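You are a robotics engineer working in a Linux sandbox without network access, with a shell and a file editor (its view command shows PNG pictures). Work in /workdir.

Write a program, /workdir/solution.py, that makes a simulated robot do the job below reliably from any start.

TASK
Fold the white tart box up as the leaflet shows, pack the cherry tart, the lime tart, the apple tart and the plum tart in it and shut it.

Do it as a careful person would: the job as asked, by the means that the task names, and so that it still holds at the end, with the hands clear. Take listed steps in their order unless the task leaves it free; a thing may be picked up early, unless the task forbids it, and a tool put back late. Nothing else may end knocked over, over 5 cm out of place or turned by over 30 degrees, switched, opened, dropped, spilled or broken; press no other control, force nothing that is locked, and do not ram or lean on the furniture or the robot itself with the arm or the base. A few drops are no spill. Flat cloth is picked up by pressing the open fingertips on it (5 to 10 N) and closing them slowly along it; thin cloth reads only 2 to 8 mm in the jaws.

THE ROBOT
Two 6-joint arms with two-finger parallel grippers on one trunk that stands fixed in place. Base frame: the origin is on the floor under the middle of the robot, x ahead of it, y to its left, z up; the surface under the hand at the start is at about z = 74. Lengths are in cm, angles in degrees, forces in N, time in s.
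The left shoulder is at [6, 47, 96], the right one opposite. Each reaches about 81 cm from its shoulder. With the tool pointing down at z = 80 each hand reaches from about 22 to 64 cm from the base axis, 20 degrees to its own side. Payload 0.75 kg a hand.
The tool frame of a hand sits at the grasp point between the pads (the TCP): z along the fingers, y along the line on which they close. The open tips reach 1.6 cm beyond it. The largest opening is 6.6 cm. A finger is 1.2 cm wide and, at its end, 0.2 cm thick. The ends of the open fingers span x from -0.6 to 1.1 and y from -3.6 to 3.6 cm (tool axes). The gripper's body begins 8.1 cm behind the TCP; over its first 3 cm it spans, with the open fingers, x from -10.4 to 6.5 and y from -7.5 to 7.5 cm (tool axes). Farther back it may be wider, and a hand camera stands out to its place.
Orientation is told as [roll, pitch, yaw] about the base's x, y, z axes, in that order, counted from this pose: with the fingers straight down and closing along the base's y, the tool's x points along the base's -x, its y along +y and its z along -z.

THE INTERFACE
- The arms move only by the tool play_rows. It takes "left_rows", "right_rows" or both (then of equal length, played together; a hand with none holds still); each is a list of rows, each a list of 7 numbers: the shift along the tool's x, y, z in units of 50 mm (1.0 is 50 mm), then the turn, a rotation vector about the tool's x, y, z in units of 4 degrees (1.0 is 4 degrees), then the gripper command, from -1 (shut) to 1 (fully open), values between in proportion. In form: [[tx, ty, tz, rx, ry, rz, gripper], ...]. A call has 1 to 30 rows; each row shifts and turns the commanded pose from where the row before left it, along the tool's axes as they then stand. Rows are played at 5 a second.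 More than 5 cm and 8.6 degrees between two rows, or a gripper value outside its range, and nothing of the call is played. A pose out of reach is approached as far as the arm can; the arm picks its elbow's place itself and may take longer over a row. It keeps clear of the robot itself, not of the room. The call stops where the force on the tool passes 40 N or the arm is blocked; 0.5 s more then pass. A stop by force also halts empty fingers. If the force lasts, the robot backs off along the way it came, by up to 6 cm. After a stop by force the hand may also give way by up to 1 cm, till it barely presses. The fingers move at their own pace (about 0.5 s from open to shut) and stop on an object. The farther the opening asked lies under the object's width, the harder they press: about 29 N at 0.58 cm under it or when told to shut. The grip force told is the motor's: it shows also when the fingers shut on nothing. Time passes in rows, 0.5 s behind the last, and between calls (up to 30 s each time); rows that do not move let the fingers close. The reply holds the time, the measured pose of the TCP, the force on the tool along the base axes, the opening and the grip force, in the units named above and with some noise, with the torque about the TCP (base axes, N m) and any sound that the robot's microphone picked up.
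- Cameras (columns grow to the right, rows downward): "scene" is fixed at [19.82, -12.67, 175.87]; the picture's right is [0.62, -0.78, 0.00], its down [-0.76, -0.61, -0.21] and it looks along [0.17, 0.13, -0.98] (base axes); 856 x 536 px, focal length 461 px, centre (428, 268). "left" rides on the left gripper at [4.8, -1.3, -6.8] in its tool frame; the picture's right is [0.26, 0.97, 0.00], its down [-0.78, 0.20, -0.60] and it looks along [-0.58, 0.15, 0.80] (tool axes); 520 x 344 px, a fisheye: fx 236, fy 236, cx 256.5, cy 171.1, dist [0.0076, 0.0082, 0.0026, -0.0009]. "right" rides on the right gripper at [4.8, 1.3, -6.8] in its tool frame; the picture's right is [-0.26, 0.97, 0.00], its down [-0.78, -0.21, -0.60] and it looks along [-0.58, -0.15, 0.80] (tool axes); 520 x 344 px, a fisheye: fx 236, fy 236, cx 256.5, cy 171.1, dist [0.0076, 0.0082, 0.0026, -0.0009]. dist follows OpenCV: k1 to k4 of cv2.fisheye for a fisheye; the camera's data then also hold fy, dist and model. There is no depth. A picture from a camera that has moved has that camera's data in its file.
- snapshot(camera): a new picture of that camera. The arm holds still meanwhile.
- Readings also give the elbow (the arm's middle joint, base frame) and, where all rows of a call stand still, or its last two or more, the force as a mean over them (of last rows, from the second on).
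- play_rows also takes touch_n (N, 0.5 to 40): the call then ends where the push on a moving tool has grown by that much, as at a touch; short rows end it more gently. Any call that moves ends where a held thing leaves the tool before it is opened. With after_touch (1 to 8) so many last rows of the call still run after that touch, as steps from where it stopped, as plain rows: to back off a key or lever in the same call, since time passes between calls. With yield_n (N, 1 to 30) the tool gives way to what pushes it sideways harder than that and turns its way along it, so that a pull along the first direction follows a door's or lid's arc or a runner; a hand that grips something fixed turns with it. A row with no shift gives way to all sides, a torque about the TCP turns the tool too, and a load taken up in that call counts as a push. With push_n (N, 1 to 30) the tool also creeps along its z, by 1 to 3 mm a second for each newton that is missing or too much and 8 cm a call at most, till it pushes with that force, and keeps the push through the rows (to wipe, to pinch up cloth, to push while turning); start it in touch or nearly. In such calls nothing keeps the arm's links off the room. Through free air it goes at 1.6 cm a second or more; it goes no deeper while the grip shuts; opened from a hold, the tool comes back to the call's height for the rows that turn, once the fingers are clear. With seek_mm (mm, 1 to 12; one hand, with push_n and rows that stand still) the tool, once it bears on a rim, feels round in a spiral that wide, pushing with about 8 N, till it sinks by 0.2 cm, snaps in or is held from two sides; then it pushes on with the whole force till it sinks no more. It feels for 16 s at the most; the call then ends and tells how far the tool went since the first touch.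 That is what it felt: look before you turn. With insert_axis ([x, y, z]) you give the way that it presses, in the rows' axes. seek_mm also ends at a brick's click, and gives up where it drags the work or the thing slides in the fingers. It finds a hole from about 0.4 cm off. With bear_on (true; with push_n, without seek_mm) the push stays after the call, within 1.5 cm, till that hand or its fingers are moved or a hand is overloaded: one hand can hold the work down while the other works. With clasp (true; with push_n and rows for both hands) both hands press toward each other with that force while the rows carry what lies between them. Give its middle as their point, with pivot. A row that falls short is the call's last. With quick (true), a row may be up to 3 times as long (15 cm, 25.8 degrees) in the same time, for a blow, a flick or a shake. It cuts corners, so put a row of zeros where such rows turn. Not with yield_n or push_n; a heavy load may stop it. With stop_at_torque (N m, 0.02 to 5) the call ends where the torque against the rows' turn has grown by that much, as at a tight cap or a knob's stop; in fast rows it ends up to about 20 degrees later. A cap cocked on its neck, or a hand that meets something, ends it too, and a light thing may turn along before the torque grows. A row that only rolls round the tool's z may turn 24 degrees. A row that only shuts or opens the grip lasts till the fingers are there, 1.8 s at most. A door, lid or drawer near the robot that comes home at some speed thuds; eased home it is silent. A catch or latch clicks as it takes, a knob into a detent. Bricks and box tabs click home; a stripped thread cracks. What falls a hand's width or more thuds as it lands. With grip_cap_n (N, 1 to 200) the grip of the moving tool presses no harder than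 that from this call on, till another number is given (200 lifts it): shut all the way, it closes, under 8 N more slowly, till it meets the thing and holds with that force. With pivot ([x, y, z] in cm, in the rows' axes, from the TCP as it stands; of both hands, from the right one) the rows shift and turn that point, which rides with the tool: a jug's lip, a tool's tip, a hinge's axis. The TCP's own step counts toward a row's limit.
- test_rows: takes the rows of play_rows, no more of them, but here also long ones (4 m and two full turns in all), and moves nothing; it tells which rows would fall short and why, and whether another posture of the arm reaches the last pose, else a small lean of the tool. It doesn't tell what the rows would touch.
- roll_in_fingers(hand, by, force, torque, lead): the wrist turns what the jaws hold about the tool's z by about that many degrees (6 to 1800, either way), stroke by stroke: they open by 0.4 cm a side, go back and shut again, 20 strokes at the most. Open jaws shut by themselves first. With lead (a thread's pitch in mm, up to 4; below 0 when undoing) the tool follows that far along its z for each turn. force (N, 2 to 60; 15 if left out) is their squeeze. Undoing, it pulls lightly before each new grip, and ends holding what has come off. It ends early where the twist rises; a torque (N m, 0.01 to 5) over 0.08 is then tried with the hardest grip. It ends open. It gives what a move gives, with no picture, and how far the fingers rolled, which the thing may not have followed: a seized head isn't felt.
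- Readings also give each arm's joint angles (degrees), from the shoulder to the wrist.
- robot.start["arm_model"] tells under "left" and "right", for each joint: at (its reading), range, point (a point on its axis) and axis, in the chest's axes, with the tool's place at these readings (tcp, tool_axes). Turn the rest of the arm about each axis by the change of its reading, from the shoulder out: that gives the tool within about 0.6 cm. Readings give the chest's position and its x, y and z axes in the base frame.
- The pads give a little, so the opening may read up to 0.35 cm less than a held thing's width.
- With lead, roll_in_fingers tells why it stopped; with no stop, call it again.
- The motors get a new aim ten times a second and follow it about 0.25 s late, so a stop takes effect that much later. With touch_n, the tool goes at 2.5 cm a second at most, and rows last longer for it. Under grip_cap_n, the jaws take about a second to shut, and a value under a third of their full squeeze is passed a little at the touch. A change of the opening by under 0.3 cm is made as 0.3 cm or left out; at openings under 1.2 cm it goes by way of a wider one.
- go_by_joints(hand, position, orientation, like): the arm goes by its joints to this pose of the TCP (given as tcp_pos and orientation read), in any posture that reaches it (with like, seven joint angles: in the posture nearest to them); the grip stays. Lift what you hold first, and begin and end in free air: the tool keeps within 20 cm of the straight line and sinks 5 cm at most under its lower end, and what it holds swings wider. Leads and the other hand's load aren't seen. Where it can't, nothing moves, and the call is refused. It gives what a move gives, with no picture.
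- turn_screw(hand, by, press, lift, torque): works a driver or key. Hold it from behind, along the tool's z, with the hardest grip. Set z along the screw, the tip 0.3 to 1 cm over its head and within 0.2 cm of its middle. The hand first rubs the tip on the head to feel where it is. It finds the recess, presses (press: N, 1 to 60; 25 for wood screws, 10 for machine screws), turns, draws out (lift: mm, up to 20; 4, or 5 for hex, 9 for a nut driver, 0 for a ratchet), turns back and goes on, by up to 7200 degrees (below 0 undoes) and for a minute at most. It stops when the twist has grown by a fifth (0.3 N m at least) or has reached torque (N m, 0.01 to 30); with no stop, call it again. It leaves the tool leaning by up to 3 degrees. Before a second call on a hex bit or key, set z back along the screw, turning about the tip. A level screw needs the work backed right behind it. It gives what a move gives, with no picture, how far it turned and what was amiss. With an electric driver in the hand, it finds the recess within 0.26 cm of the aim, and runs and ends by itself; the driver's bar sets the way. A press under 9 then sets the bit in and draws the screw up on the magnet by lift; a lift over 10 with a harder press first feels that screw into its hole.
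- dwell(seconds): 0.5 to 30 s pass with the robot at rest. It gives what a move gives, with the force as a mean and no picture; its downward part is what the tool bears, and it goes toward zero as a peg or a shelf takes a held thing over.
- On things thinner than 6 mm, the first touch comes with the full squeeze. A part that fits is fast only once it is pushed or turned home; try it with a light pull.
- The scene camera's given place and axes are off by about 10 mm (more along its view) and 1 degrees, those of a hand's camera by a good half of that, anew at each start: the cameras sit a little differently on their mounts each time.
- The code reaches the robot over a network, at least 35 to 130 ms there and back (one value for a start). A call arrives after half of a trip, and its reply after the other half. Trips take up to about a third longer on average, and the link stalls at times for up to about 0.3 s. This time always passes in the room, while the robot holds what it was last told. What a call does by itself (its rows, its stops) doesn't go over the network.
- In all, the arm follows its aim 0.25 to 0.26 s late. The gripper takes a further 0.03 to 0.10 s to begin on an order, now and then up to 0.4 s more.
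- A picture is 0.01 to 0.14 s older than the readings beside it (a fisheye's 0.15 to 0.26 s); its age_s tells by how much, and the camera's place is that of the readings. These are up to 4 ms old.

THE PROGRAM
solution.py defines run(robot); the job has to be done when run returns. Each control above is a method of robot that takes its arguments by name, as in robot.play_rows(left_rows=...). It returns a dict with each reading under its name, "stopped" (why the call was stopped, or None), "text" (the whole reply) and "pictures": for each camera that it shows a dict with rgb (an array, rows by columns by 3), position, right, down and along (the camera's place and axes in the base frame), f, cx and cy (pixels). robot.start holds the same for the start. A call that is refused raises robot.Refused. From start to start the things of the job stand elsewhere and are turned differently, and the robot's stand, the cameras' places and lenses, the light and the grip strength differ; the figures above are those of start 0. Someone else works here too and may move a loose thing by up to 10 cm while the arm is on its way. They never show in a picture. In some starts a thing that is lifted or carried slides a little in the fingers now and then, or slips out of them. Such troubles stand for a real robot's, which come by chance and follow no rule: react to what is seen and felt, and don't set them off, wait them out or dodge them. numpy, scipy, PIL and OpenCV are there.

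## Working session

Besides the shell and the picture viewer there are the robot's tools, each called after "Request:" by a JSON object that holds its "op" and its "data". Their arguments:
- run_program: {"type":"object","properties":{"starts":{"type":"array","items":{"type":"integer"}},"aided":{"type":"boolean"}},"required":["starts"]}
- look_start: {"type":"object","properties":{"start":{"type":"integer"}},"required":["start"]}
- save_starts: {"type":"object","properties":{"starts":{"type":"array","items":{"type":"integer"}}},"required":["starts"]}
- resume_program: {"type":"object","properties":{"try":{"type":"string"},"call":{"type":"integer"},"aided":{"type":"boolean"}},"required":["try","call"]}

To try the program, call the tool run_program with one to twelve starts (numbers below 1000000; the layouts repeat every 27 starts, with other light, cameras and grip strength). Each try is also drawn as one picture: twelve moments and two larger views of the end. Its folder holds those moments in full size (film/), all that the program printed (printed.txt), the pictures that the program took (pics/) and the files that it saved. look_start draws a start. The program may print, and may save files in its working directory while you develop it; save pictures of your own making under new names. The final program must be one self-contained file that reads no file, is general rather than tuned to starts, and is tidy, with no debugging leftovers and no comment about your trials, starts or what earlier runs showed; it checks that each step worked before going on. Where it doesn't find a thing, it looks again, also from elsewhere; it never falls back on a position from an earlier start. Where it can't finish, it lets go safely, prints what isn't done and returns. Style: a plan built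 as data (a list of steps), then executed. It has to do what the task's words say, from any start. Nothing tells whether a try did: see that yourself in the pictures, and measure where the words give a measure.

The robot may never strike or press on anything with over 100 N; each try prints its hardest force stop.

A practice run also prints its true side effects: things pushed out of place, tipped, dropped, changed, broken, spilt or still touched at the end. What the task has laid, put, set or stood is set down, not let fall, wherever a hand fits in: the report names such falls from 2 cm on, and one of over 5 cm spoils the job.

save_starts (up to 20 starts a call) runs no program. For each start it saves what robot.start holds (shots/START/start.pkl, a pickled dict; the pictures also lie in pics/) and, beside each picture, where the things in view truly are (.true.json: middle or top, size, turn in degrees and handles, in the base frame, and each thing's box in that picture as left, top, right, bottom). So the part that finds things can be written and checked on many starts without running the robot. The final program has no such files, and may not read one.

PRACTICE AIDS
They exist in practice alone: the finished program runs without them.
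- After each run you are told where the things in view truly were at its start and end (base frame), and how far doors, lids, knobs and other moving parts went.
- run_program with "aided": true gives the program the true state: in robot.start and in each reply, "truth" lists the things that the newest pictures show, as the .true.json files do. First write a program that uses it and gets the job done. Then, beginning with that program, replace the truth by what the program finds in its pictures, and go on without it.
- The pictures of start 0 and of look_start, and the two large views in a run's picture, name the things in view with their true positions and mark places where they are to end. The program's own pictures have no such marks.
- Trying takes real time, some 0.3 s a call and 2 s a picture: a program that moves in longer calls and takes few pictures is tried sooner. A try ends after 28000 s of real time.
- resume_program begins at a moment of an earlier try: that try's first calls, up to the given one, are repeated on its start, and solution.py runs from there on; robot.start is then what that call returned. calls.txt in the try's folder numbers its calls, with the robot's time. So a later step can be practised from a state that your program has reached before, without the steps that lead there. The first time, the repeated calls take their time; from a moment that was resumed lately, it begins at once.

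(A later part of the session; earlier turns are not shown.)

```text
start 1081: the program ran to its end; ended at 972 s after 667 calls; force stops 0; side effects: none; picture: runs/070_start1081/film.png
truly, at the start (base frame, cm): white tart box middle [46.0, -3.2, 74.1], turned 167.0 degrees; cherry tart middle [38.0, 24.3, 74.9], turned -160.0 degrees; white tart box inside top [45.9, -3.4, 74.3], turned 167.0 degrees; lime tart middle [34.4, -39.6, 74.9], turned -102.0 degrees; apple tart middle [49.5, 24.5, 74.9], turned -151.0 degrees; plum tart middle [70.4, -31.1, 74.9], turned 100.0 degrees; white tart box right front ear middle [37.9, 9.6, 74.1], turned to -0.0 degrees (shut 90.0, open 0.0); white tart box right lid wing middle [31.9, -21.8, 74.1], turned to 0.0 degrees (shut 90.0, open 0.0); white tart box right side middle [35.5, -0.9, 74.1], turned to -0.0 degrees (shut 90.0, open 0.0); white tart box lid middle [41.4, -23.6, 74.1], turned to 0.0 degrees (shut 90.0, open 0.0); white tart box right back ear middle [33.2, -11.3, 74.1], turned to 0.0 degrees (shut 90.0, open 0.0); white tart box lid flap middle [39.3, -33.1, 74.1], turned to 0.0 degrees (shut 90.0, open 0.0); white tart box back wall middle [43.6, -13.7, 74.1], turned to -0.0 degrees (shut 90.0, open 0.0); white tart box front wall middle [48.3, 7.3, 74.1], turned to -0.0 degrees (shut 90.0, open 0.0); white tart box wall top middle [48.9, 10.1, 74.1], turned to -0.0 degrees (shut 90.0, open 0.0); white tart box inner wall middle [49.6, 12.9, 74.1], turned to -0.0 degrees (shut 90.0, open 0.0)
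truly, at the end (base frame, cm): white tart box middle [39.3, 3.5, 74.1], turned -176.0 degrees; white tart box inside top [39.3, 3.4, 74.3], turned -176.0 degrees; white tart box wall top middle [38.7, 11.4, 79.3], turned to 82.6 degrees (shut 90.0, open 0.0); white tart box front wall middle [38.7, 11.7, 76.7], turned to 89.5 degrees (shut 90.0, open 0.0); white tart box inner wall middle [38.7, 11.0, 76.8], turned to 96.5 degrees (shut 90.0, open 0.0); white tart box lid flap middle [38.8, 10.5, 76.6], turned to 85.7 degrees (shut 90.0, open 0.0); white tart box lid middle [39.3, 2.8, 79.0], turned to 94.1 degrees (shut 90.0, open 0.0); white tart box right side middle [31.2, 2.9, 76.7], turned to 89.6 degrees (shut 90.0, open 0.0); white tart box right lid wing middle [31.6, 2.5, 77.0], turned to 88.6 degrees (shut 90.0, open 0.0); white tart box left side middle [47.4, 4.1, 76.7], turned to 89.6 degrees (shut 90.0, open 0.0); white tart box back wall middle [39.9, -4.7, 76.7], turned to 87.9 degrees (shut 90.0, open 0.0); drain bung middle [51.8, 42.0, 77.1], turned -90.0 degrees; spindle holder middle [54.8, 42.0, 75.2], turned -90.0 degrees; press spindle middle [57.8, 42.0, 78.3], turned -90.0 degrees; tart box leaflet middle [73.8, 10.6, 87.3], turned -87.0 degrees; pressing plate middle [54.8, 53.0, 79.5], turned -90.0 degrees
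truly, parts that move: white tart box right front ear turns from 90 (shut) to 0 (open) degrees: -0 at the start, -17.1 to 172 on the way, 89.6 at the end; white tart box right lid wing turns from 90 (shut) to 0 (open) degrees: 0 at the start, 0 to 159.7 on the way, 88.6 at the end; white tart box right side turns from 90 (shut) to 0 (open) degrees: -0 at the start, -0 to 142.5 on the way, 89.6 at the end; white tart box lid turns from 90 (shut) to 0 (open) degrees: 0 at the start, -0.4 to 94.1 on the way, 94.1 at the end; white tart box right back ear turns from 90 (shut) to 0 (open) degrees: 0 at the start, -17.1 to 172 on the way, 91.4 at the end; white tart box lid flap turns from 90 (shut) to 0 (open) degrees: 0 at the start, 0 to 121 on the way, 85.7 at the end; white tart box back wall turns from 90 (shut) to 0 (open) degrees: -0 at the start, -0.1 to 90.6 on the way, 87.9 at the end; white tart box front wall turns from 90 (shut) to 0 (open) degrees: -0 at the start, -0.2 to 90.6 on the way, 89.5 at the end

start 1082: the program ran to its end; ended at 1110 s after 764 calls; force stops 0; side effects: none; picture: runs/070_start1082/film.png
truly, at the start (base frame, cm): white tart box middle [48.3, 7.0, 74.1], turned 149.0 degrees; cherry tart middle [48.7, 32.5, 74.9], turned 16.0 degrees; white tart box inside top [48.2, 6.9, 74.3], turned 149.0 degrees; lime tart middle [35.6, -31.1, 74.9], turned 121.0 degrees; apple tart middle [61.1, 36.8, 74.9], turned 121.0 degrees; plum tart middle [62.8, -27.5, 74.9], turned -142.0 degrees; white tart box right side middle [39.1, 12.5, 74.1], turned to -0.0 degrees (shut 90.0, open 0.0); white tart box right front ear middle [44.6, 21.7, 74.1], turned to -0.0 degrees (shut 90.0, open 0.0); white tart box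 right back ear middle [33.6, 3.3, 74.1], turned to 0.0 degrees (shut 90.0, open 0.0); white tart box front wall middle [53.8, 16.2, 74.1], turned to -0.0 degrees (shut 90.0, open 0.0); white tart box wall top middle [55.3, 18.7, 74.1], turned to -0.0 degrees (shut 90.0, open 0.0); white tart box right lid wing middle [29.1, -6.3, 74.1], turned to 0.0 degrees (shut 90.0, open 0.0); white tart box inner wall middle [56.7, 21.1, 74.1], turned to -0.0 degrees (shut 90.0, open 0.0); white tart box lid middle [37.6, -11.0, 74.1], turned to 0.0 degrees (shut 90.0, open 0.0); white tart box back wall middle [42.8, -2.2, 74.1], turned to -0.0 degrees (shut 90.0, open 0.0); white tart box lid flap middle [32.6, -19.3, 74.1], turned to 0.0 degrees (shut 90.0, open 0.0)
truly, at the end (base frame, cm): white tart box inside top [39.6, 2.8, 74.3], turned -178.0 degrees; white tart box wall top middle [39.4, 10.9, 79.3], turned to 82.4 degrees (shut 90.0, open 0.0); white tart box front wall middle [39.4, 11.2, 76.7], turned to 89.5 degrees (shut 90.0, open 0.0); white tart box inner wall middle [39.4, 10.5, 76.8], turned to 96.7 degrees (shut 90.0, open 0.0); white tart box lid flap middle [39.4, 10.0, 76.5], turned to 85.5 degrees (shut 90.0, open 0.0); white tart box lid middle [39.6, 2.3, 78.9], turned to 94.3 degrees (shut 90.0, open 0.0); white tart box right side middle [31.5, 2.8, 76.7], turned to 89.7 degrees (shut 90.0, open 0.0); white tart box right lid wing middle [31.9, 2.4, 77.0], turned to 90.2 degrees (shut 90.0, open 0.0); white tart box left side middle [47.8, 3.2, 76.7], turned to 89.7 degrees (shut 90.0, open 0.0); white tart box back wall middle [39.8, -5.2, 76.7], turned to 88.0 degrees (shut 90.0, open 0.0); drain bung middle [51.8, 47.0, 77.1], turned -90.0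 degrees; hand wheel middle [40.3, 49.8, 75.7], turned -90.0 degrees; spindle holder middle [54.8, 47.0, 75.2], turned -90.0 degrees; press spindle middle [57.8, 47.0, 78.3], turned -90.0 degrees; basket handle middle [60.0, -41.8, 80.6], turned 0.0 degrees; basket handle middle [60.0, -46.2, 80.6], turned 0.0 degrees
truly, parts that move: white tart box right side turns from 90 (shut) to 0 (open) degrees: -0 at the start, -0 to 142.2 on the way, 89.7 at the end; white tart box right front ear turns from 90 (shut) to 0 (open) degrees: -0 at the start, -16.5 to 172 on the way, 89.6 at the end; white tart box right back ear turns from 90 (shut) to 0 (open) degrees: 0 at the start, -16.4 to 172 on the way, 92.1 at the end; white tart box front wall turns from 90 (shut) to 0 (open) degrees: -0 at the start, -0.2 to 90.6 on the way, 89.5 at the end; white tart box wall top turns from 90 (shut) to 0 (open) degrees: -0 at the start, -0 to 82.4 on the way, 82.4 at the end; white tart box right lid wing turns from 90 (shut) to 0 (open) degrees: 0 at the start, 0 to 161.5 on the way, 90.2 at the end; white tart box inner wall turns from 90 (shut) to 0 (open) degrees: -0 at the start, -0 to 123.1 on the way, 96.7 at the end; white tart box lid turns from 90 (shut) to 0 (open) degrees: 0 at the start, -0.4 to 94.3 on the way, 94.3 at the end
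Trying again to pack the plum tart: the plum tart is not under the hand

start 1084: the program ran to its end; ended at 971 s after 683 calls; force stops 0; side effects: none; picture: runs/070_start1084/film.png
truly, at the start (base frame, cm): white tart box middle [43.7, -1.0, 74.1], turned 159.0 degrees; cherry tart middle [36.4, 21.4, 74.9], turned 28.0 degrees; white tart box inside top [43.6, -1.2, 74.3], turned 159.0 degrees; lime tart middle [37.1, -41.4, 74.9], turned -41.0 degrees; apple tart middle [61.9, 27.5, 74.9], turned 132.0 degrees; plum tart middle [54.0, -35.3, 74.9], turned 133.0 degrees; white tart box right front ear middle [37.5, 12.8, 74.1], turned to -0.0 degrees (shut 90.0, open 0.0); white tart box right side middle [33.7, 2.8, 74.1], turned to -0.0 degrees (shut 90.0, open 0.0); white tart box lid middle [36.3, -20.6, 74.1], turned to 0.0 degrees (shut 90.0, open 0.0); white tart box front wall middle [47.5, 9.0, 74.1], turned to -0.0 degrees (shut 90.0, open 0.0); white tart box left lid wing middle [45.2, -24.3, 74.1], turned to 0.0 degrees (shut 90.0, open 0.0); white tart box back wall middle [39.9, -11.0, 74.1], turned to -0.0 degrees (shut 90.0, open 0.0); white tart box wall top middle [48.5, 11.7, 74.1], turned to -0.0 degrees (shut 90.0, open 0.0); white tart box right lid wing middle [27.1, -17.5, 74.1], turned to 0.0 degrees (shut 90.0, open 0.0); white tart box lid flap middle [32.8, -29.7, 74.1], turned to 0.0 degrees (shut 90.0, open 0.0); white tart box inner wall middle [49.5, 14.4, 74.1], turned to -0.0 degrees (shut 90.0, open 0.0)
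truly, at the end (base frame, cm): white tart box inside top [40.3, 2.3, 74.3], turned 179.0 degrees; white tart box wall top middle [40.5, 10.3, 79.3], turned to 87.7 degrees (shut 90.0, open 0.0); white tart box front wall middle [40.5, 10.7, 76.7], turned to 89.4 degrees (shut 90.0, open 0.0); white tart box inner wall middle [40.5, 9.9, 76.8], turned to 91.5 degrees (shut 90.0, open 0.0); white tart box lid middle [40.3, 1.8, 79.0], turned to 94.6 degrees (shut 90.0, open 0.0); white tart box right side middle [32.1, 2.7, 76.7], turned to 89.7 degrees (shut 90.0, open 0.0); white tart box right lid wing middle [32.5, 2.2, 77.0], turned to 88.3 degrees (shut 90.0, open 0.0); white tart box left side middle [48.5, 2.3, 76.7], turned to 89.7 degrees (shut 90.0, open 0.0); hand wheel middle [35.3, 39.8, 75.7], turned -90.0 degrees; press spindle middle [52.8, 37.0, 78.3], turned -90.0 degrees; spindle holder middle [49.8, 37.0, 75.2], turned -90.0 degrees; white tart box back wall middle [40.1, -5.8, 76.7], turned to 87.6 degrees (shut 90.0, open 0.0); pressing plate middle [49.8, 48.0, 79.5], turned -90.0 degrees; basket handle middle [55.0, -51.8, 80.6], turned 0.0 degrees
truly, parts that move: white tart box right front ear turns from 90 (shut) to 0 (open) degrees: -0 at the start, -15.2 to 172 on the way, 89.6 at the end; white tart box right side turns from 90 (shut) to 0 (open) degrees: -0 at the start, -0 to 141.9 on the way, 89.7 at the end; white tart box lid turns from 90 (shut) to 0 (open) degrees: 0 at the start, -2.4 to 94.6 on the way, 94.6 at the end; white tart box front wall turns from 90 (shut) to 0 (open) degrees: -0 at the start, -0.2 to 90.6 on the way, 89.4 at the end; white tart box left lid wing turns from 90 (shut) to 0 (open) degrees: 0 at the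 start, 0 to 155.3 on the way, 87.1 at the end; white tart box back wall turns from 90 (shut) to 0 (open) degrees: -0 at the start, -0.6 to 90.6 on the way, 87.6 at the end; white tart box wall top turns from 90 (shut) to 0 (open) degrees: -0 at the start, -0 to 88.5 on the way, 87.7 at the end; white tart box right lid wing turns from 90 (shut) to 0 (open) degrees: 0 at the start, 0 to 159.9 on the way, 88.3 at the end

start 1086: the program ran to its end; ended at 932 s after 648 calls; force stops 1, the hardest at 40 N; side effects: none; picture: runs/070_start1086/film.png
truly, at the start (base frame, cm): white tart box middle [46.8, 1.8, 74.1], turned -162.0 degrees; cherry tart middle [46.7, 30.9, 74.9], turned 121.0 degrees; white tart box inside top [46.9, 1.6, 74.3], turned -162.0 degrees; lime tart middle [39.4, -31.4, 74.9], turned -43.0 degrees; apple tart middle [62.5, 28.4, 74.9], turned 14.0 degrees; plum tart middle [69.8, -25.7, 74.9], turned 5.0 degrees; white tart box right lid wing middle [44.2, -21.4, 74.1], turned to 0.0 degrees (shut 90.0, open 0.0); white tart box right back ear middle [39.9, -11.7, 74.1], turned to 0.0 degrees (shut 90.0, open 0.0); white tart box lid middle [53.3, -18.1, 74.1], turned to 0.0 degrees (shut 90.0, open 0.0); white tart box back wall middle [50.1, -8.4, 74.1], turned to -0.0 degrees (shut 90.0, open 0.0); white tart box inner wall middle [41.7, 17.4, 74.1], turned to -0.0 degrees (shut 90.0, open 0.0); white tart box right side middle [36.6, -1.5, 74.1], turned to -0.0 degrees (shut 90.0, open 0.0); white tart box wall top middle [42.6, 14.7, 74.1], turned to -0.0 degrees (shut 90.0, open 0.0); white tart box front wall middle [43.5, 12.0, 74.1], turned to -0.0 degrees (shut 90.0, open 0.0); white tart box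 right front ear middle [33.3, 8.7, 74.1], turned to -0.0 degrees (shut 90.0, open 0.0); white tart box lid flap middle [56.3, -27.4, 74.1], turned to 0.0 degrees (shut 90.0, open 0.0)
truly, at the end (base frame, cm): white tart box wall top middle [39.6, 10.6, 79.3], turned to 82.2 degrees (shut 90.0, open 0.0); white tart box front wall middle [39.6, 11.0, 76.7], turned to 89.5 degrees (shut 90.0, open 0.0); white tart box inner wall middle [39.6, 10.3, 76.8], turned to 96.9 degrees (shut 90.0, open 0.0); white tart box lid middle [39.6, 2.2, 78.9], turned to 94.0 degrees (shut 90.0, open 0.0); white tart box right side middle [31.4, 2.7, 76.7], turned to 89.6 degrees (shut 90.0, open 0.0); white tart box right lid wing middle [31.9, 2.4, 76.9], turned to 89.9 degrees (shut 90.0, open 0.0); white tart box left side middle [47.8, 2.8, 76.7], turned to 89.6 degrees (shut 90.0, open 0.0); white tart box back wall middle [39.7, -5.4, 76.7], turned to 88.4 degrees (shut 90.0, open 0.0); hand wheel middle [40.3, 44.8, 75.7], turned -90.0 degrees; drain bung middle [51.8, 42.0, 77.1], turned -90.0 degrees; spindle holder middle [54.8, 42.0, 75.2], turned -90.0 degrees; press spindle middle [57.8, 42.0, 78.3], turned -90.0 degrees; thumb nut middle [44.3, 55.5, 74.7], turned -90.0 degrees; pressing plate middle [54.8, 53.0, 79.5], turned -90.0 degrees; basket handle middle [60.0, -46.8, 80.6], turned 0.0 degrees; tart box leaflet middle [79.6, 10.1, 87.3], turned -96.0 degrees
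truly, parts that move: white tart box right lid wing turns from 90 (shut) to 0 (open) degrees: 0 at the start, 0 to 158.5 on the way, 89.9 at the end; white tart box right back ear turns from 90 (shut) to 0 (open) degrees: 0 at the start, -15.9 to 172 on the way, 90.5 at the end; white tart box lid turns from 90 (shut) to 0 (open) degrees: 0 at the start, -1.9 to 94 on the way, 94 at the end; white tart box back wall turns from 90 (shut) to 0 (open) degrees: -0 at the start, -0.1 to 90.6 on the way, 88.4 at the end; white tart box inner wall turns from 90 (shut) to 0 (open) degrees: -0 at the start, -0 to 129.9 on the way, 96.9 at the end; white tart box right side turns from 90 (shut) to 0 (open) degrees: -0 at the start, -0 to 142 on the way, 89.6 at the end; white tart box wall top turns from 90 (shut) to 0 (open) degrees: -0 at the start, -0 to 82.8 on the way, 82.2 at the end; white tart box front wall turns from 90 (shut) to 0 (open) degrees: -0 at the start, -0.2 to 90.6 on the way, 89.5 at the end
Trying again to fold up the near side: stopped in row 2 (left hand): the force on the tool passed its limit at 40 N (the readings are from after the stop); the commanded pose is now the measured one

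start 1087: the program ran to its end; ended at 1001 s after 704 calls; force stops 1, the hardest at 40 N; side effects: none; picture: runs/070_start1087/film.png
truly, at the start (base frame, cm): white tart box middle [49.1, 1.5, 74.1], turned 171.0 degrees; cherry tart middle [37.7, 22.0, 74.9], turned -145.0 degrees; white tart box inside top [49.0, 1.3, 74.3], turned 171.0 degrees; lime tart middle [40.4, -37.6, 74.9], turned 73.0 degrees; apple tart middle [57.6, 30.4, 74.9], turned -31.0 degrees; plum tart middle [59.3, -31.4, 74.9], turned -135.0 degrees; white tart box right lid wing middle [36.4, -18.1, 74.1], turned to 0.0 degrees (shut 90.0, open 0.0); white tart box right front ear middle [40.1, 13.7, 74.1], turned to -0.0 degrees (shut 90.0, open 0.0); white tart box lid middle [46.0, -19.2, 74.1], turned to 0.0 degrees (shut 90.0, open 0.0); white tart box lid flap middle [44.5, -28.8, 74.1], turned to 0.0 degrees (shut 90.0, open 0.0); white tart box right side middle [38.5, 3.1, 74.1], turned to -0.0 degrees (shut 90.0, open 0.0); white tart box right back ear middle [36.9, -7.5, 74.1], turned to 0.0 degrees (shut 90.0, open 0.0); white tart box back wall middle [47.5, -9.1, 74.1], turned to -0.0 degrees (shut 90.0, open 0.0); white tart box front wall middle [50.7, 12.1, 74.1], turned to -0.0 degrees (shut 90.0, open 0.0); white tart box wall top middle [51.1, 15.0, 74.1], turned to -0.0 degrees (shut 90.0, open 0.0); white tart box left lid wing middle [55.5, -20.9, 74.1], turned to 0.0 degrees (shut 90.0, open 0.0)
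truly, at the end (base frame, cm): white tart box inside top [39.7, 1.8, 74.3], turned -178.0 degrees; white tart box wall top middle [39.4, 9.8, 79.3], turned to 85.8 degrees (shut 90.0, open 0.0); white tart box front wall middle [39.4, 10.1, 76.7], turned to 89.5 degrees (shut 90.0, open 0.0); white tart box inner wall middle [39.5, 9.4, 76.8], turned to 93.4 degrees (shut 90.0, open 0.0); white tart box lid middle [39.7, 1.3, 78.9], turned to 94.8 degrees (shut 90.0, open 0.0); white tart box right side middle [31.5, 1.7, 76.7], turned to 89.7 degrees (shut 90.0, open 0.0); white tart box right lid wing middle [32.0, 1.3, 76.9], turned to 88.9 degrees (shut 90.0, open 0.0); white tart box left side middle [47.8, 2.2, 76.7], turned to 89.7 degrees (shut 90.0, open 0.0); white tart box back wall middle [39.9, -6.3, 76.7], turned to 87.7 degrees (shut 90.0, open 0.0); hand wheel middle [40.3, 44.8, 75.7], turned -90.0 degrees; drain bung middle [51.8, 42.0, 77.1], turned -90.0 degrees; spindle holder middle [54.8, 42.0, 75.2], turned -90.0 degrees; press spindle middle [57.8, 42.0, 78.3], turned -90.0 degrees; pressing plate middle [54.8, 53.0, 79.5], turned -90.0 degrees; basket handle middle [60.0, -46.8, 80.6], turned 0.0 degrees; basket handle middle [60.0, -51.2, 80.6], turned 0.0 degrees
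truly, parts that move: white tart box right lid wing turns from 90 (shut) to 0 (open) degrees: 0 at the start, 0 to 160.3 on the way, 88.9 at the end; white tart box right front ear turns from 90 (shut) to 0 (open) degrees: -0 at the start, -22.5 to 172 on the way, 89.6 at the end; white tart box lid turns from 90 (shut) to 0 (open) degrees: 0 at the start, -0.4 to 94.8 on the way, 94.8 at the end; white tart box lid flap turns from 90 (shut) to 0 (open) degrees: 0 at the start, 0 to 109.1 on the way, 85 at the end; white tart box right side turns from 90 (shut) to 0 (open) degrees: -0 at the start, -0 to 144.5 on the way, 89.7 at the end; white tart box right back ear turns from 90 (shut) to 0 (open) degrees: 0 at the start, -22.5 to 172 on the way, 89.6 at the end; white tart box back wall turns from 90 (shut) to 0 (open) degrees: -0 at the start, -0.8 to 90.6 on the way, 87.7 at the end; white tart box front wall turns from 90 (shut) to 0 (open) degrees: -0 at the start, -0.2 to 90.6 on the way, 89.5 at the end
Trying again to fold up the far side: stopped in row 8 (left hand): the force on the tool passed its limit at 40 N (the readings are from after the stop); the commanded pose is now the measured one

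start 1092: the program ran to its end; ended at 929 s after 660 calls; force stops 0; side effects: none; picture: runs/070_start1092/film.png
truly, at the start (base frame, cm): white tart box middle [44.6, 2.4, 74.1], turned 151.0 degrees; cherry tart middle [31.3, 29.3, 74.9], turned -138.0 degrees; white tart box inside top [44.5, 2.2, 74.3], turned 151.0 degrees; lime tart middle [45.2, -34.4, 74.9], turned 145.0 degrees; apple tart middle [68.1, 19.1, 74.9], turned -136.0 degrees; plum tart middle [54.6, -35.2, 74.9], turned -168.0 degrees; white tart box right side middle [35.2, 7.5, 74.1], turned to -0.0 degrees (shut 90.0, open 0.0); white tart box right front ear middle [40.3, 16.9, 74.1], turned to -0.0 degrees (shut 90.0, open 0.0); white tart box lid middle [34.6, -16.0, 74.1], turned to 0.0 degrees (shut 90.0, open 0.0); white tart box right lid wing middle [25.9, -11.7, 74.1], turned to 0.0 degrees (shut 90.0, open 0.0); white tart box back wall middle [39.5, -7.1, 74.1], turned to -0.0 degrees (shut 90.0, open 0.0); white tart box right back ear middle [30.1, -1.9, 74.1], turned to 0.0 degrees (shut 90.0, open 0.0); white tart box front wall middle [49.7, 11.8, 74.1], turned to -0.0 degrees (shut 90.0, open 0.0); white tart box lid flap middle [29.9, -24.6, 74.1], turned to 0.0 degrees (shut 90.0, open 0.0); white tart box wall top middle [51.1, 14.3, 74.1], turned to -0.0 degrees (shut 90.0, open 0.0); white tart box left lid wing middle [42.9, -20.9, 74.1], turned to 0.0 degrees (shut 90.0, open 0.0)
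truly, at the end (base frame, cm): white tart box inside top [39.6, 1.9, 74.3], turned 180.0 degrees; white tart box wall top middle [39.7, 9.9, 79.3], turned to 82.1 degrees (shut 90.0, open 0.0); white tart box front wall middle [39.7, 10.3, 76.7], turned to 89.5 degrees (shut 90.0, open 0.0); white tart box inner wall middle [39.7, 9.6, 76.8], turned to 97.0 degrees (shut 90.0, open 0.0); white tart box lid middle [39.6, 1.4, 78.9], turned to 94.2 degrees (shut 90.0, open 0.0); white tart box right side middle [31.5, 2.1, 76.7], turned to 89.6 degrees (shut 90.0, open 0.0); white tart box right lid wing middle [32.0, 1.7, 76.9], turned to 90.6 degrees (shut 90.0, open 0.0); drain bung middle [46.8, 37.0, 77.1], turned -90.0 degrees; white tart box left side middle [47.8, 2.1, 76.7], turned to 89.6 degrees (shut 90.0, open 0.0); hand wheel middle [35.3, 39.8, 75.7], turned -90.0 degrees; press spindle middle [52.8, 37.0, 78.3], turned -90.0 degrees; spindle holder middle [49.8, 37.0, 75.2], turned -90.0 degrees; white tart box back wall middle [39.6, -6.1, 76.7], turned to 88.2 degrees (shut 90.0, open 0.0); pressing plate middle [49.8, 48.0, 79.5], turned -90.0 degrees; thumb nut middle [32.3, 50.5, 74.7], turned -90.0 degrees; basket handle middle [55.0, -51.8, 80.6], turned 0.0 degrees
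truly, parts that move: white tart box right side turns from 90 (shut) to 0 (open) degrees: -0 at the start, -0 to 146.1 on the way, 89.6 at the end; white tart box right front ear turns from 90 (shut) to 0 (open) degrees: -0 at the start, -26.9 to 172 on the way, 89.6 at the end; white tart box lid turns from 90 (shut) to 0 (open) degrees: 0 at the start, -0.3 to 94.2 on the way, 94.2 at the end; white tart box right lid wing turns from 90 (shut) to 0 (open) degrees: 0 at the start, 0 to 160.4 on the way, 90.6 at the end; white tart box back wall turns from 90 (shut) to 0 (open) degrees: -0 at the start, -0.1 to 90.6 on the way, 88.2 at the end; white tart box right back ear turns from 90 (shut) to 0 (open) degrees: 0 at the start, -26.9 to 172 on the way, 90.1 at the end; white tart box front wall turns from 90 (shut) to 0 (open) degrees: -0 at the start, -0.2 to 90.5 on the way, 89.5 at the end; white tart box lid flap turns from 90 (shut) to 0 (open) degrees: 0 at the start, 0 to 115.8 on the way, 85.7 at the end

start 1094: the program ran to its end; ended at 890 s after 606 calls; force stops 0; side effects: none; picture: runs/070_start1094/film.png
truly, at the start (base frame, cm): white tart box middle [47.7, 9.1, 74.1], turned -176.0 degrees; cherry tart middle [39.0, 33.4, 74.9], turned -161.0 degrees; white tart box inside top [47.7, 8.9, 74.3], turned -176.0 degrees; lime tart middle [47.6, -30.4, 74.9], turned 126.0 degrees; apple tart middle [66.6, 24.1, 74.9], turned 91.0 degrees; plum tart middle [57.6, -34.2, 74.9], turned 1.0 degrees; white tart box right lid wing middle [39.4, -12.7, 74.1], turned to 0.0 degrees (shut 90.0, open 0.0); white tart box right back ear middle [37.7, -2.2, 74.1], turned to 0.0 degrees (shut 90.0, open 0.0); white tart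 box right front ear middle [36.3, 19.2, 74.1], turned to -0.0 degrees (shut 90.0, open 0.0); white tart box lid middle [49.0, -11.8, 74.1], turned to 0.0 degrees (shut 90.0, open 0.0); white tart box right side middle [37.0, 8.4, 74.1], turned to -0.0 degrees (shut 90.0, open 0.0); white tart box back wall middle [48.3, -1.6, 74.1], turned to -0.0 degrees (shut 90.0, open 0.0); white tart box lid flap middle [49.6, -21.5, 74.1], turned to 0.0 degrees (shut 90.0, open 0.0); white tart box front wall middle [47.0, 19.8, 74.1], turned to -0.0 degrees (shut 90.0, open 0.0); white tart box wall top middle [46.8, 22.7, 74.1], turned to -0.0 degrees (shut 90.0, open 0.0); white tart box inner wall middle [46.6, 25.5, 74.1], turned to -0.0 degrees (shut 90.0, open 0.0)
truly, at the end (base frame, cm): white tart box inside top [39.9, 2.7, 74.3], turned -179.0 degrees; white tart box wall top middle [39.7, 10.7, 79.3], turned to 85.7 degrees (shut 90.0, open 0.0); white tart box front wall middle [39.7, 11.0, 76.7], turned to 89.5 degrees (shut 90.0, open 0.0); white tart box inner wall middle [39.7, 10.3, 76.8], turned to 93.5 degrees (shut 90.0, open 0.0); white tart box lid flap middle [39.7, 9.9, 76.6], turned to 85.3 degrees (shut 90.0, open 0.0); white tart box lid middle [39.9, 2.1, 79.0], turned to 94.4 degrees (shut 90.0, open 0.0); white tart box right side middle [31.7, 2.7, 76.7], turned to 89.7 degrees (shut 90.0, open 0.0); white tart box right lid wing middle [32.2, 2.2, 77.0], turned to 90.7 degrees (shut 90.0, open 0.0); white tart box left side middle [48.0, 3.0, 76.7], turned to 89.7 degrees (shut 90.0, open 0.0); white tart box back wall middle [40.0, -5.4, 76.7], turned to 87.7 degrees (shut 90.0, open 0.0); hand wheel middle [40.3, 44.8, 75.7], turned -90.0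 degrees; drain bung middle [51.8, 42.0, 77.1], turned -90.0 degrees; spindle holder middle [54.8, 42.0, 75.2], turned -90.0 degrees; press spindle middle [57.8, 42.0, 78.3], turned -90.0 degrees; thumb nut middle [44.3, 55.5, 74.7], turned -90.0 degrees; pressing plate middle [54.8, 53.0, 79.5], turned -90.0 degrees
truly, parts that move: white tart box right lid wing turns from 90 (shut) to 0 (open) degrees: 0 at the start, 0 to 162.6 on the way, 90.7 at the end; white tart box right back ear turns from 90 (shut) to 0 (open) degrees: 0 at the start, -11.2 to 172 on the way, 89.9 at the end; white tart box right front ear turns from 90 (shut) to 0 (open) degrees: -0 at the start, -11.2 to 172 on the way, 89.6 at the end; white tart box lid turns from 90 (shut) to 0 (open) degrees: 0 at the start, -0.3 to 94.4 on the way, 94.4 at the end; white tart box right side turns from 90 (shut) to 0 (open) degrees: -0 at the start, -0 to 140 on the way, 89.7 at the end; white tart box back wall turns from 90 (shut) to 0 (open) degrees: -0 at the start, -0.2 to 90.6 on the way, 87.7 at the end; white tart box lid flap turns from 90 (shut) to 0 (open) degrees: 0 at the start, 0 to 118.1 on the way, 85.3 at the end; white tart box front wall turns from 90 (shut) to 0 (open) degrees: -0 at the start, -0.2 to 90.6 on the way, 89.5 at the end

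start 1096: the program ran to its end; ended at 922 s after 649 calls; force stops 0; side effects: none; picture: runs/070_start1096/film.png
truly, at the start (base frame, cm): white tart box middle [48.7, 0.1, 74.1], turned -170.0 degrees; cherry tart middle [42.4, 27.7, 74.9], turned 16.0 degrees; white tart box inside top [48.7, -0.1, 74.3], turned -170.0 degrees; lime tart middle [43.8, -39.7, 74.9], turned 109.0 degrees; apple tart middle [60.5, 24.3, 74.9], turned 118.0 degrees; plum tart middle [54.1, -40.0, 74.9], turned -162.0 degrees; white tart box right front ear middle [36.3, 8.8, 74.1], turned to -0.0 degrees (shut 90.0, open 0.0); white tart box wall top middle [46.3, 13.5, 74.1], turned to -0.0 degrees (shut 90.0, open 0.0); white tart box front wall middle [46.8, 10.7, 74.1], turned to -0.0 degrees (shut 90.0, open 0.0); white tart box right side middle [38.1, -1.7, 74.1], turned to -0.0 degrees (shut 90.0, open 0.0); white tart box inner wall middle [45.8, 16.3, 74.1], turned to -0.0 degrees (shut 90.0, open 0.0); white tart box right back ear middle [39.9, -12.3, 74.1], turned to 0.0 degrees (shut 90.0, open 0.0); white tart box right lid wing middle [42.8, -22.5, 74.1], turned to 0.0 degrees (shut 90.0, open 0.0); white tart box left front ear middle [57.4, 12.5, 74.1], turned to -0.0 degrees (shut 90.0, open 0.0); white tart box back wall middle [50.5, -10.5, 74.1], turned to -0.0 degrees (shut 90.0, open 0.0); white tart box left side middle [59.2, 1.9, 74.1], turned to -0.0 degrees (shut 90.0, open 0.0)
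truly, at the end (base frame, cm): white tart box middle [39.9, 2.3, 74.1], turned 180.0 degrees; white tart box inside top [39.9, 2.1, 74.3], turned 180.0 degrees; white tart box wall top middle [39.9, 10.1, 79.3], turned to 83.3 degrees (shut 90.0, open 0.0); white tart box front wall middle [39.9, 10.4, 76.7], turned to 89.5 degrees (shut 90.0, open 0.0); white tart box inner wall middle [39.9, 9.7, 76.8], turned to 95.9 degrees (shut 90.0, open 0.0); white tart box lid middle [39.9, 1.6, 78.9], turned to 93.6 degrees (shut 90.0, open 0.0); white tart box right side middle [31.7, 2.3, 76.7], turned to 89.6 degrees (shut 90.0, open 0.0); white tart box right lid wing middle [32.2, 1.9, 76.9], turned to 90.7 degrees (shut 90.0, open 0.0); white tart box left lid wing middle [47.7, 1.9, 76.9], turned to 88.0 degrees (shut 90.0, open 0.0); white tart box left side middle [48.1, 2.2, 76.7], turned to 89.6 degrees (shut 90.0, open 0.0); hand wheel middle [40.3, 39.8, 75.7], turned -90.0 degrees; drain bung middle [51.8, 37.0, 77.1], turned -90.0 degrees; white tart box back wall middle [39.9, -6.0, 76.7], turned to 88.8 degrees (shut 90.0, open 0.0); spindle holder middle [54.8, 37.0, 75.2], turned -90.0 degrees; press spindle middle [57.8, 37.0, 78.3], turned -90.0 degrees; thumb nut middle [44.3, 50.5, 74.7], turned -90.0 degrees
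truly, parts that move: white tart box right front ear turns from 90 (shut) to 0 (open) degrees: -0 at the start, -20.2 to 172 on the way, 89.6 at the end; white tart box wall top turns from 90 (shut) to 0 (open) degrees: -0 at the start, -0 to 84.1 on the way, 83.3 at the end; white tart box front wall turns from 90 (shut) to 0 (open) degrees: -0 at the start, -0.2 to 90.5 on the way, 89.5 at the end; white tart box right side turns from 90 (shut) to 0 (open) degrees: -0 at the start, -0 to 143.6 on the way, 89.6 at the end; white tart box inner wall turns from 90 (shut) to 0 (open) degrees: -0 at the start, -0 to 133.5 on the way, 95.9 at the end; white tart box right back ear turns from 90 (shut) to 0 (open) degrees: 0 at the start, -20.1 to 172 on the way, 91.2 at the end; white tart box right lid wing turns from 90 (shut) to 0 (open) degrees: 0 at the start, 0 to 161.9 on the way, 90.7 at the end; white tart box left front ear turns from 90 (shut) to 0 (open) degrees: -0 at the start, -16 to 172 on the way, 89.6 at the end

start 1097: the program ran to its end; ended at 984 s after 690 calls; force stops 0; side effects: none; picture: runs/070_start1097/film.png
truly, at the start (base frame, cm): white tart box middle [44.5, 0.0, 74.1], turned 155.0 degrees; cherry tart middle [48.8, 28.7, 74.9], turned -80.0 degrees; white tart box inside top [44.4, -0.1, 74.3], turned 155.0 degrees; lime tart middle [54.1, -28.2, 74.9], turned -105.0 degrees; apple tart middle [65.3, 17.1, 74.9], turned 54.0 degrees; plum tart middle [65.5, -23.4, 74.9], turned -49.0 degrees; white tart box right front ear middle [39.2, 14.2, 74.1], turned to -0.0 degrees (shut 90.0, open 0.0); white tart box right side middle [34.7, 4.5, 74.1], turned to -0.0 degrees (shut 90.0, open 0.0);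 white tart box right lid wing middle [26.9, -15.3, 74.1], turned to 0.0 degrees (shut 90.0, open 0.0); white tart box lid middle [35.8, -19.0, 74.1], turned to -0.0 degrees (shut 90.0, open 0.0); white tart box front wall middle [48.9, 9.8, 74.1], turned to -0.0 degrees (shut 90.0, open 0.0); white tart box back wall middle [40.0, -9.7, 74.1], turned to -0.0 degrees (shut 90.0, open 0.0); white tart box right back ear middle [30.3, -5.3, 74.1], turned to 0.0 degrees (shut 90.0, open 0.0); white tart box wall top middle [50.1, 12.4, 74.1], turned to -0.0 degrees (shut 90.0, open 0.0); white tart box lid flap middle [31.8, -27.9, 74.1], turned to 0.0 degrees (shut 90.0, open 0.0); white tart box inner wall middle [51.3, 15.0, 74.1], turned to -0.0 degrees (shut 90.0, open 0.0)
truly, at the end (base frame, cm): white tart box inside top [40.5, 2.6, 74.3], turned -180.0 degrees; white tart box wall top middle [40.4, 10.7, 79.3], turned to 81.9 degrees (shut 90.0, open 0.0); white tart box front wall middle [40.4, 11.0, 76.7], turned to 89.5 degrees (shut 90.0, open 0.0); white tart box inner wall middle [40.4, 10.3, 76.8], turned to 97.2 degrees (shut 90.0, open 0.0); white tart box lid flap middle [40.4, 9.9, 76.5], turned to 85.7 degrees (shut 90.0, open 0.0); white tart box lid middle [40.5, 2.2, 78.9], turned to 94.2 degrees (shut 90.0, open 0.0); white tart box right side middle [32.3, 2.8, 76.7], turned to 89.6 degrees (shut 90.0, open 0.0); white tart box right lid wing middle [32.7, 2.4, 76.9], turned to 88.0 degrees (shut 90.0, open 0.0); white tart box left side middle [48.6, 2.9, 76.7], turned to 89.6 degrees (shut 90.0, open 0.0); white tart box back wall middle [40.5, -5.4, 76.7], turned to 88.2 degrees (shut 90.0, open 0.0); hand wheel middle [40.3, 44.8, 75.7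], turned -90.0 degrees; drain bung middle [51.8, 42.0, 77.1], turned -90.0 degrees; spindle holder middle [54.8, 42.0, 75.2], turned -90.0 degrees; press spindle middle [57.8, 42.0, 78.3], turned -90.0 degrees; thumb nut middle [37.3, 55.5, 74.7], turned -90.0 degrees; thumb nut middle [44.3, 55.5, 74.7], turned -90.0 degrees
truly, parts that move: white tart box right front ear turns from 90 (shut) to 0 (open) degrees: -0 at the start, -16.1 to 172 on the way, 89.6 at the end; white tart box right side turns from 90 (shut) to 0 (open) degrees: -0 at the start, -0 to 142.1 on the way, 89.6 at the end; white tart box right lid wing turns from 90 (shut) to 0 (open) degrees: 0 at the start, 0 to 160 on the way, 88 at the end; white tart box lid turns from 90 (shut) to 0 (open) degrees: -0 at the start, -0.3 to 94.2 on the way, 94.2 at the end; white tart box front wall turns from 90 (shut) to 0 (open) degrees: -0 at the start, -0.2 to 90.6 on the way, 89.5 at the end; white tart box back wall turns from 90 (shut) to 0 (open) degrees: -0 at the start, -0.2 to 90.6 on the way, 88.2 at the end; white tart box right back ear turns from 90 (shut) to 0 (open) degrees: 0 at the start, -16 to 172 on the way, 90.1 at the end; white tart box wall top turns from 90 (shut) to 0 (open) degrees: -0 at the start, -0 to 82 on the way, 81.9 at the end
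Trying again to pack the apple tart: the apple tart is not in the jaws
```

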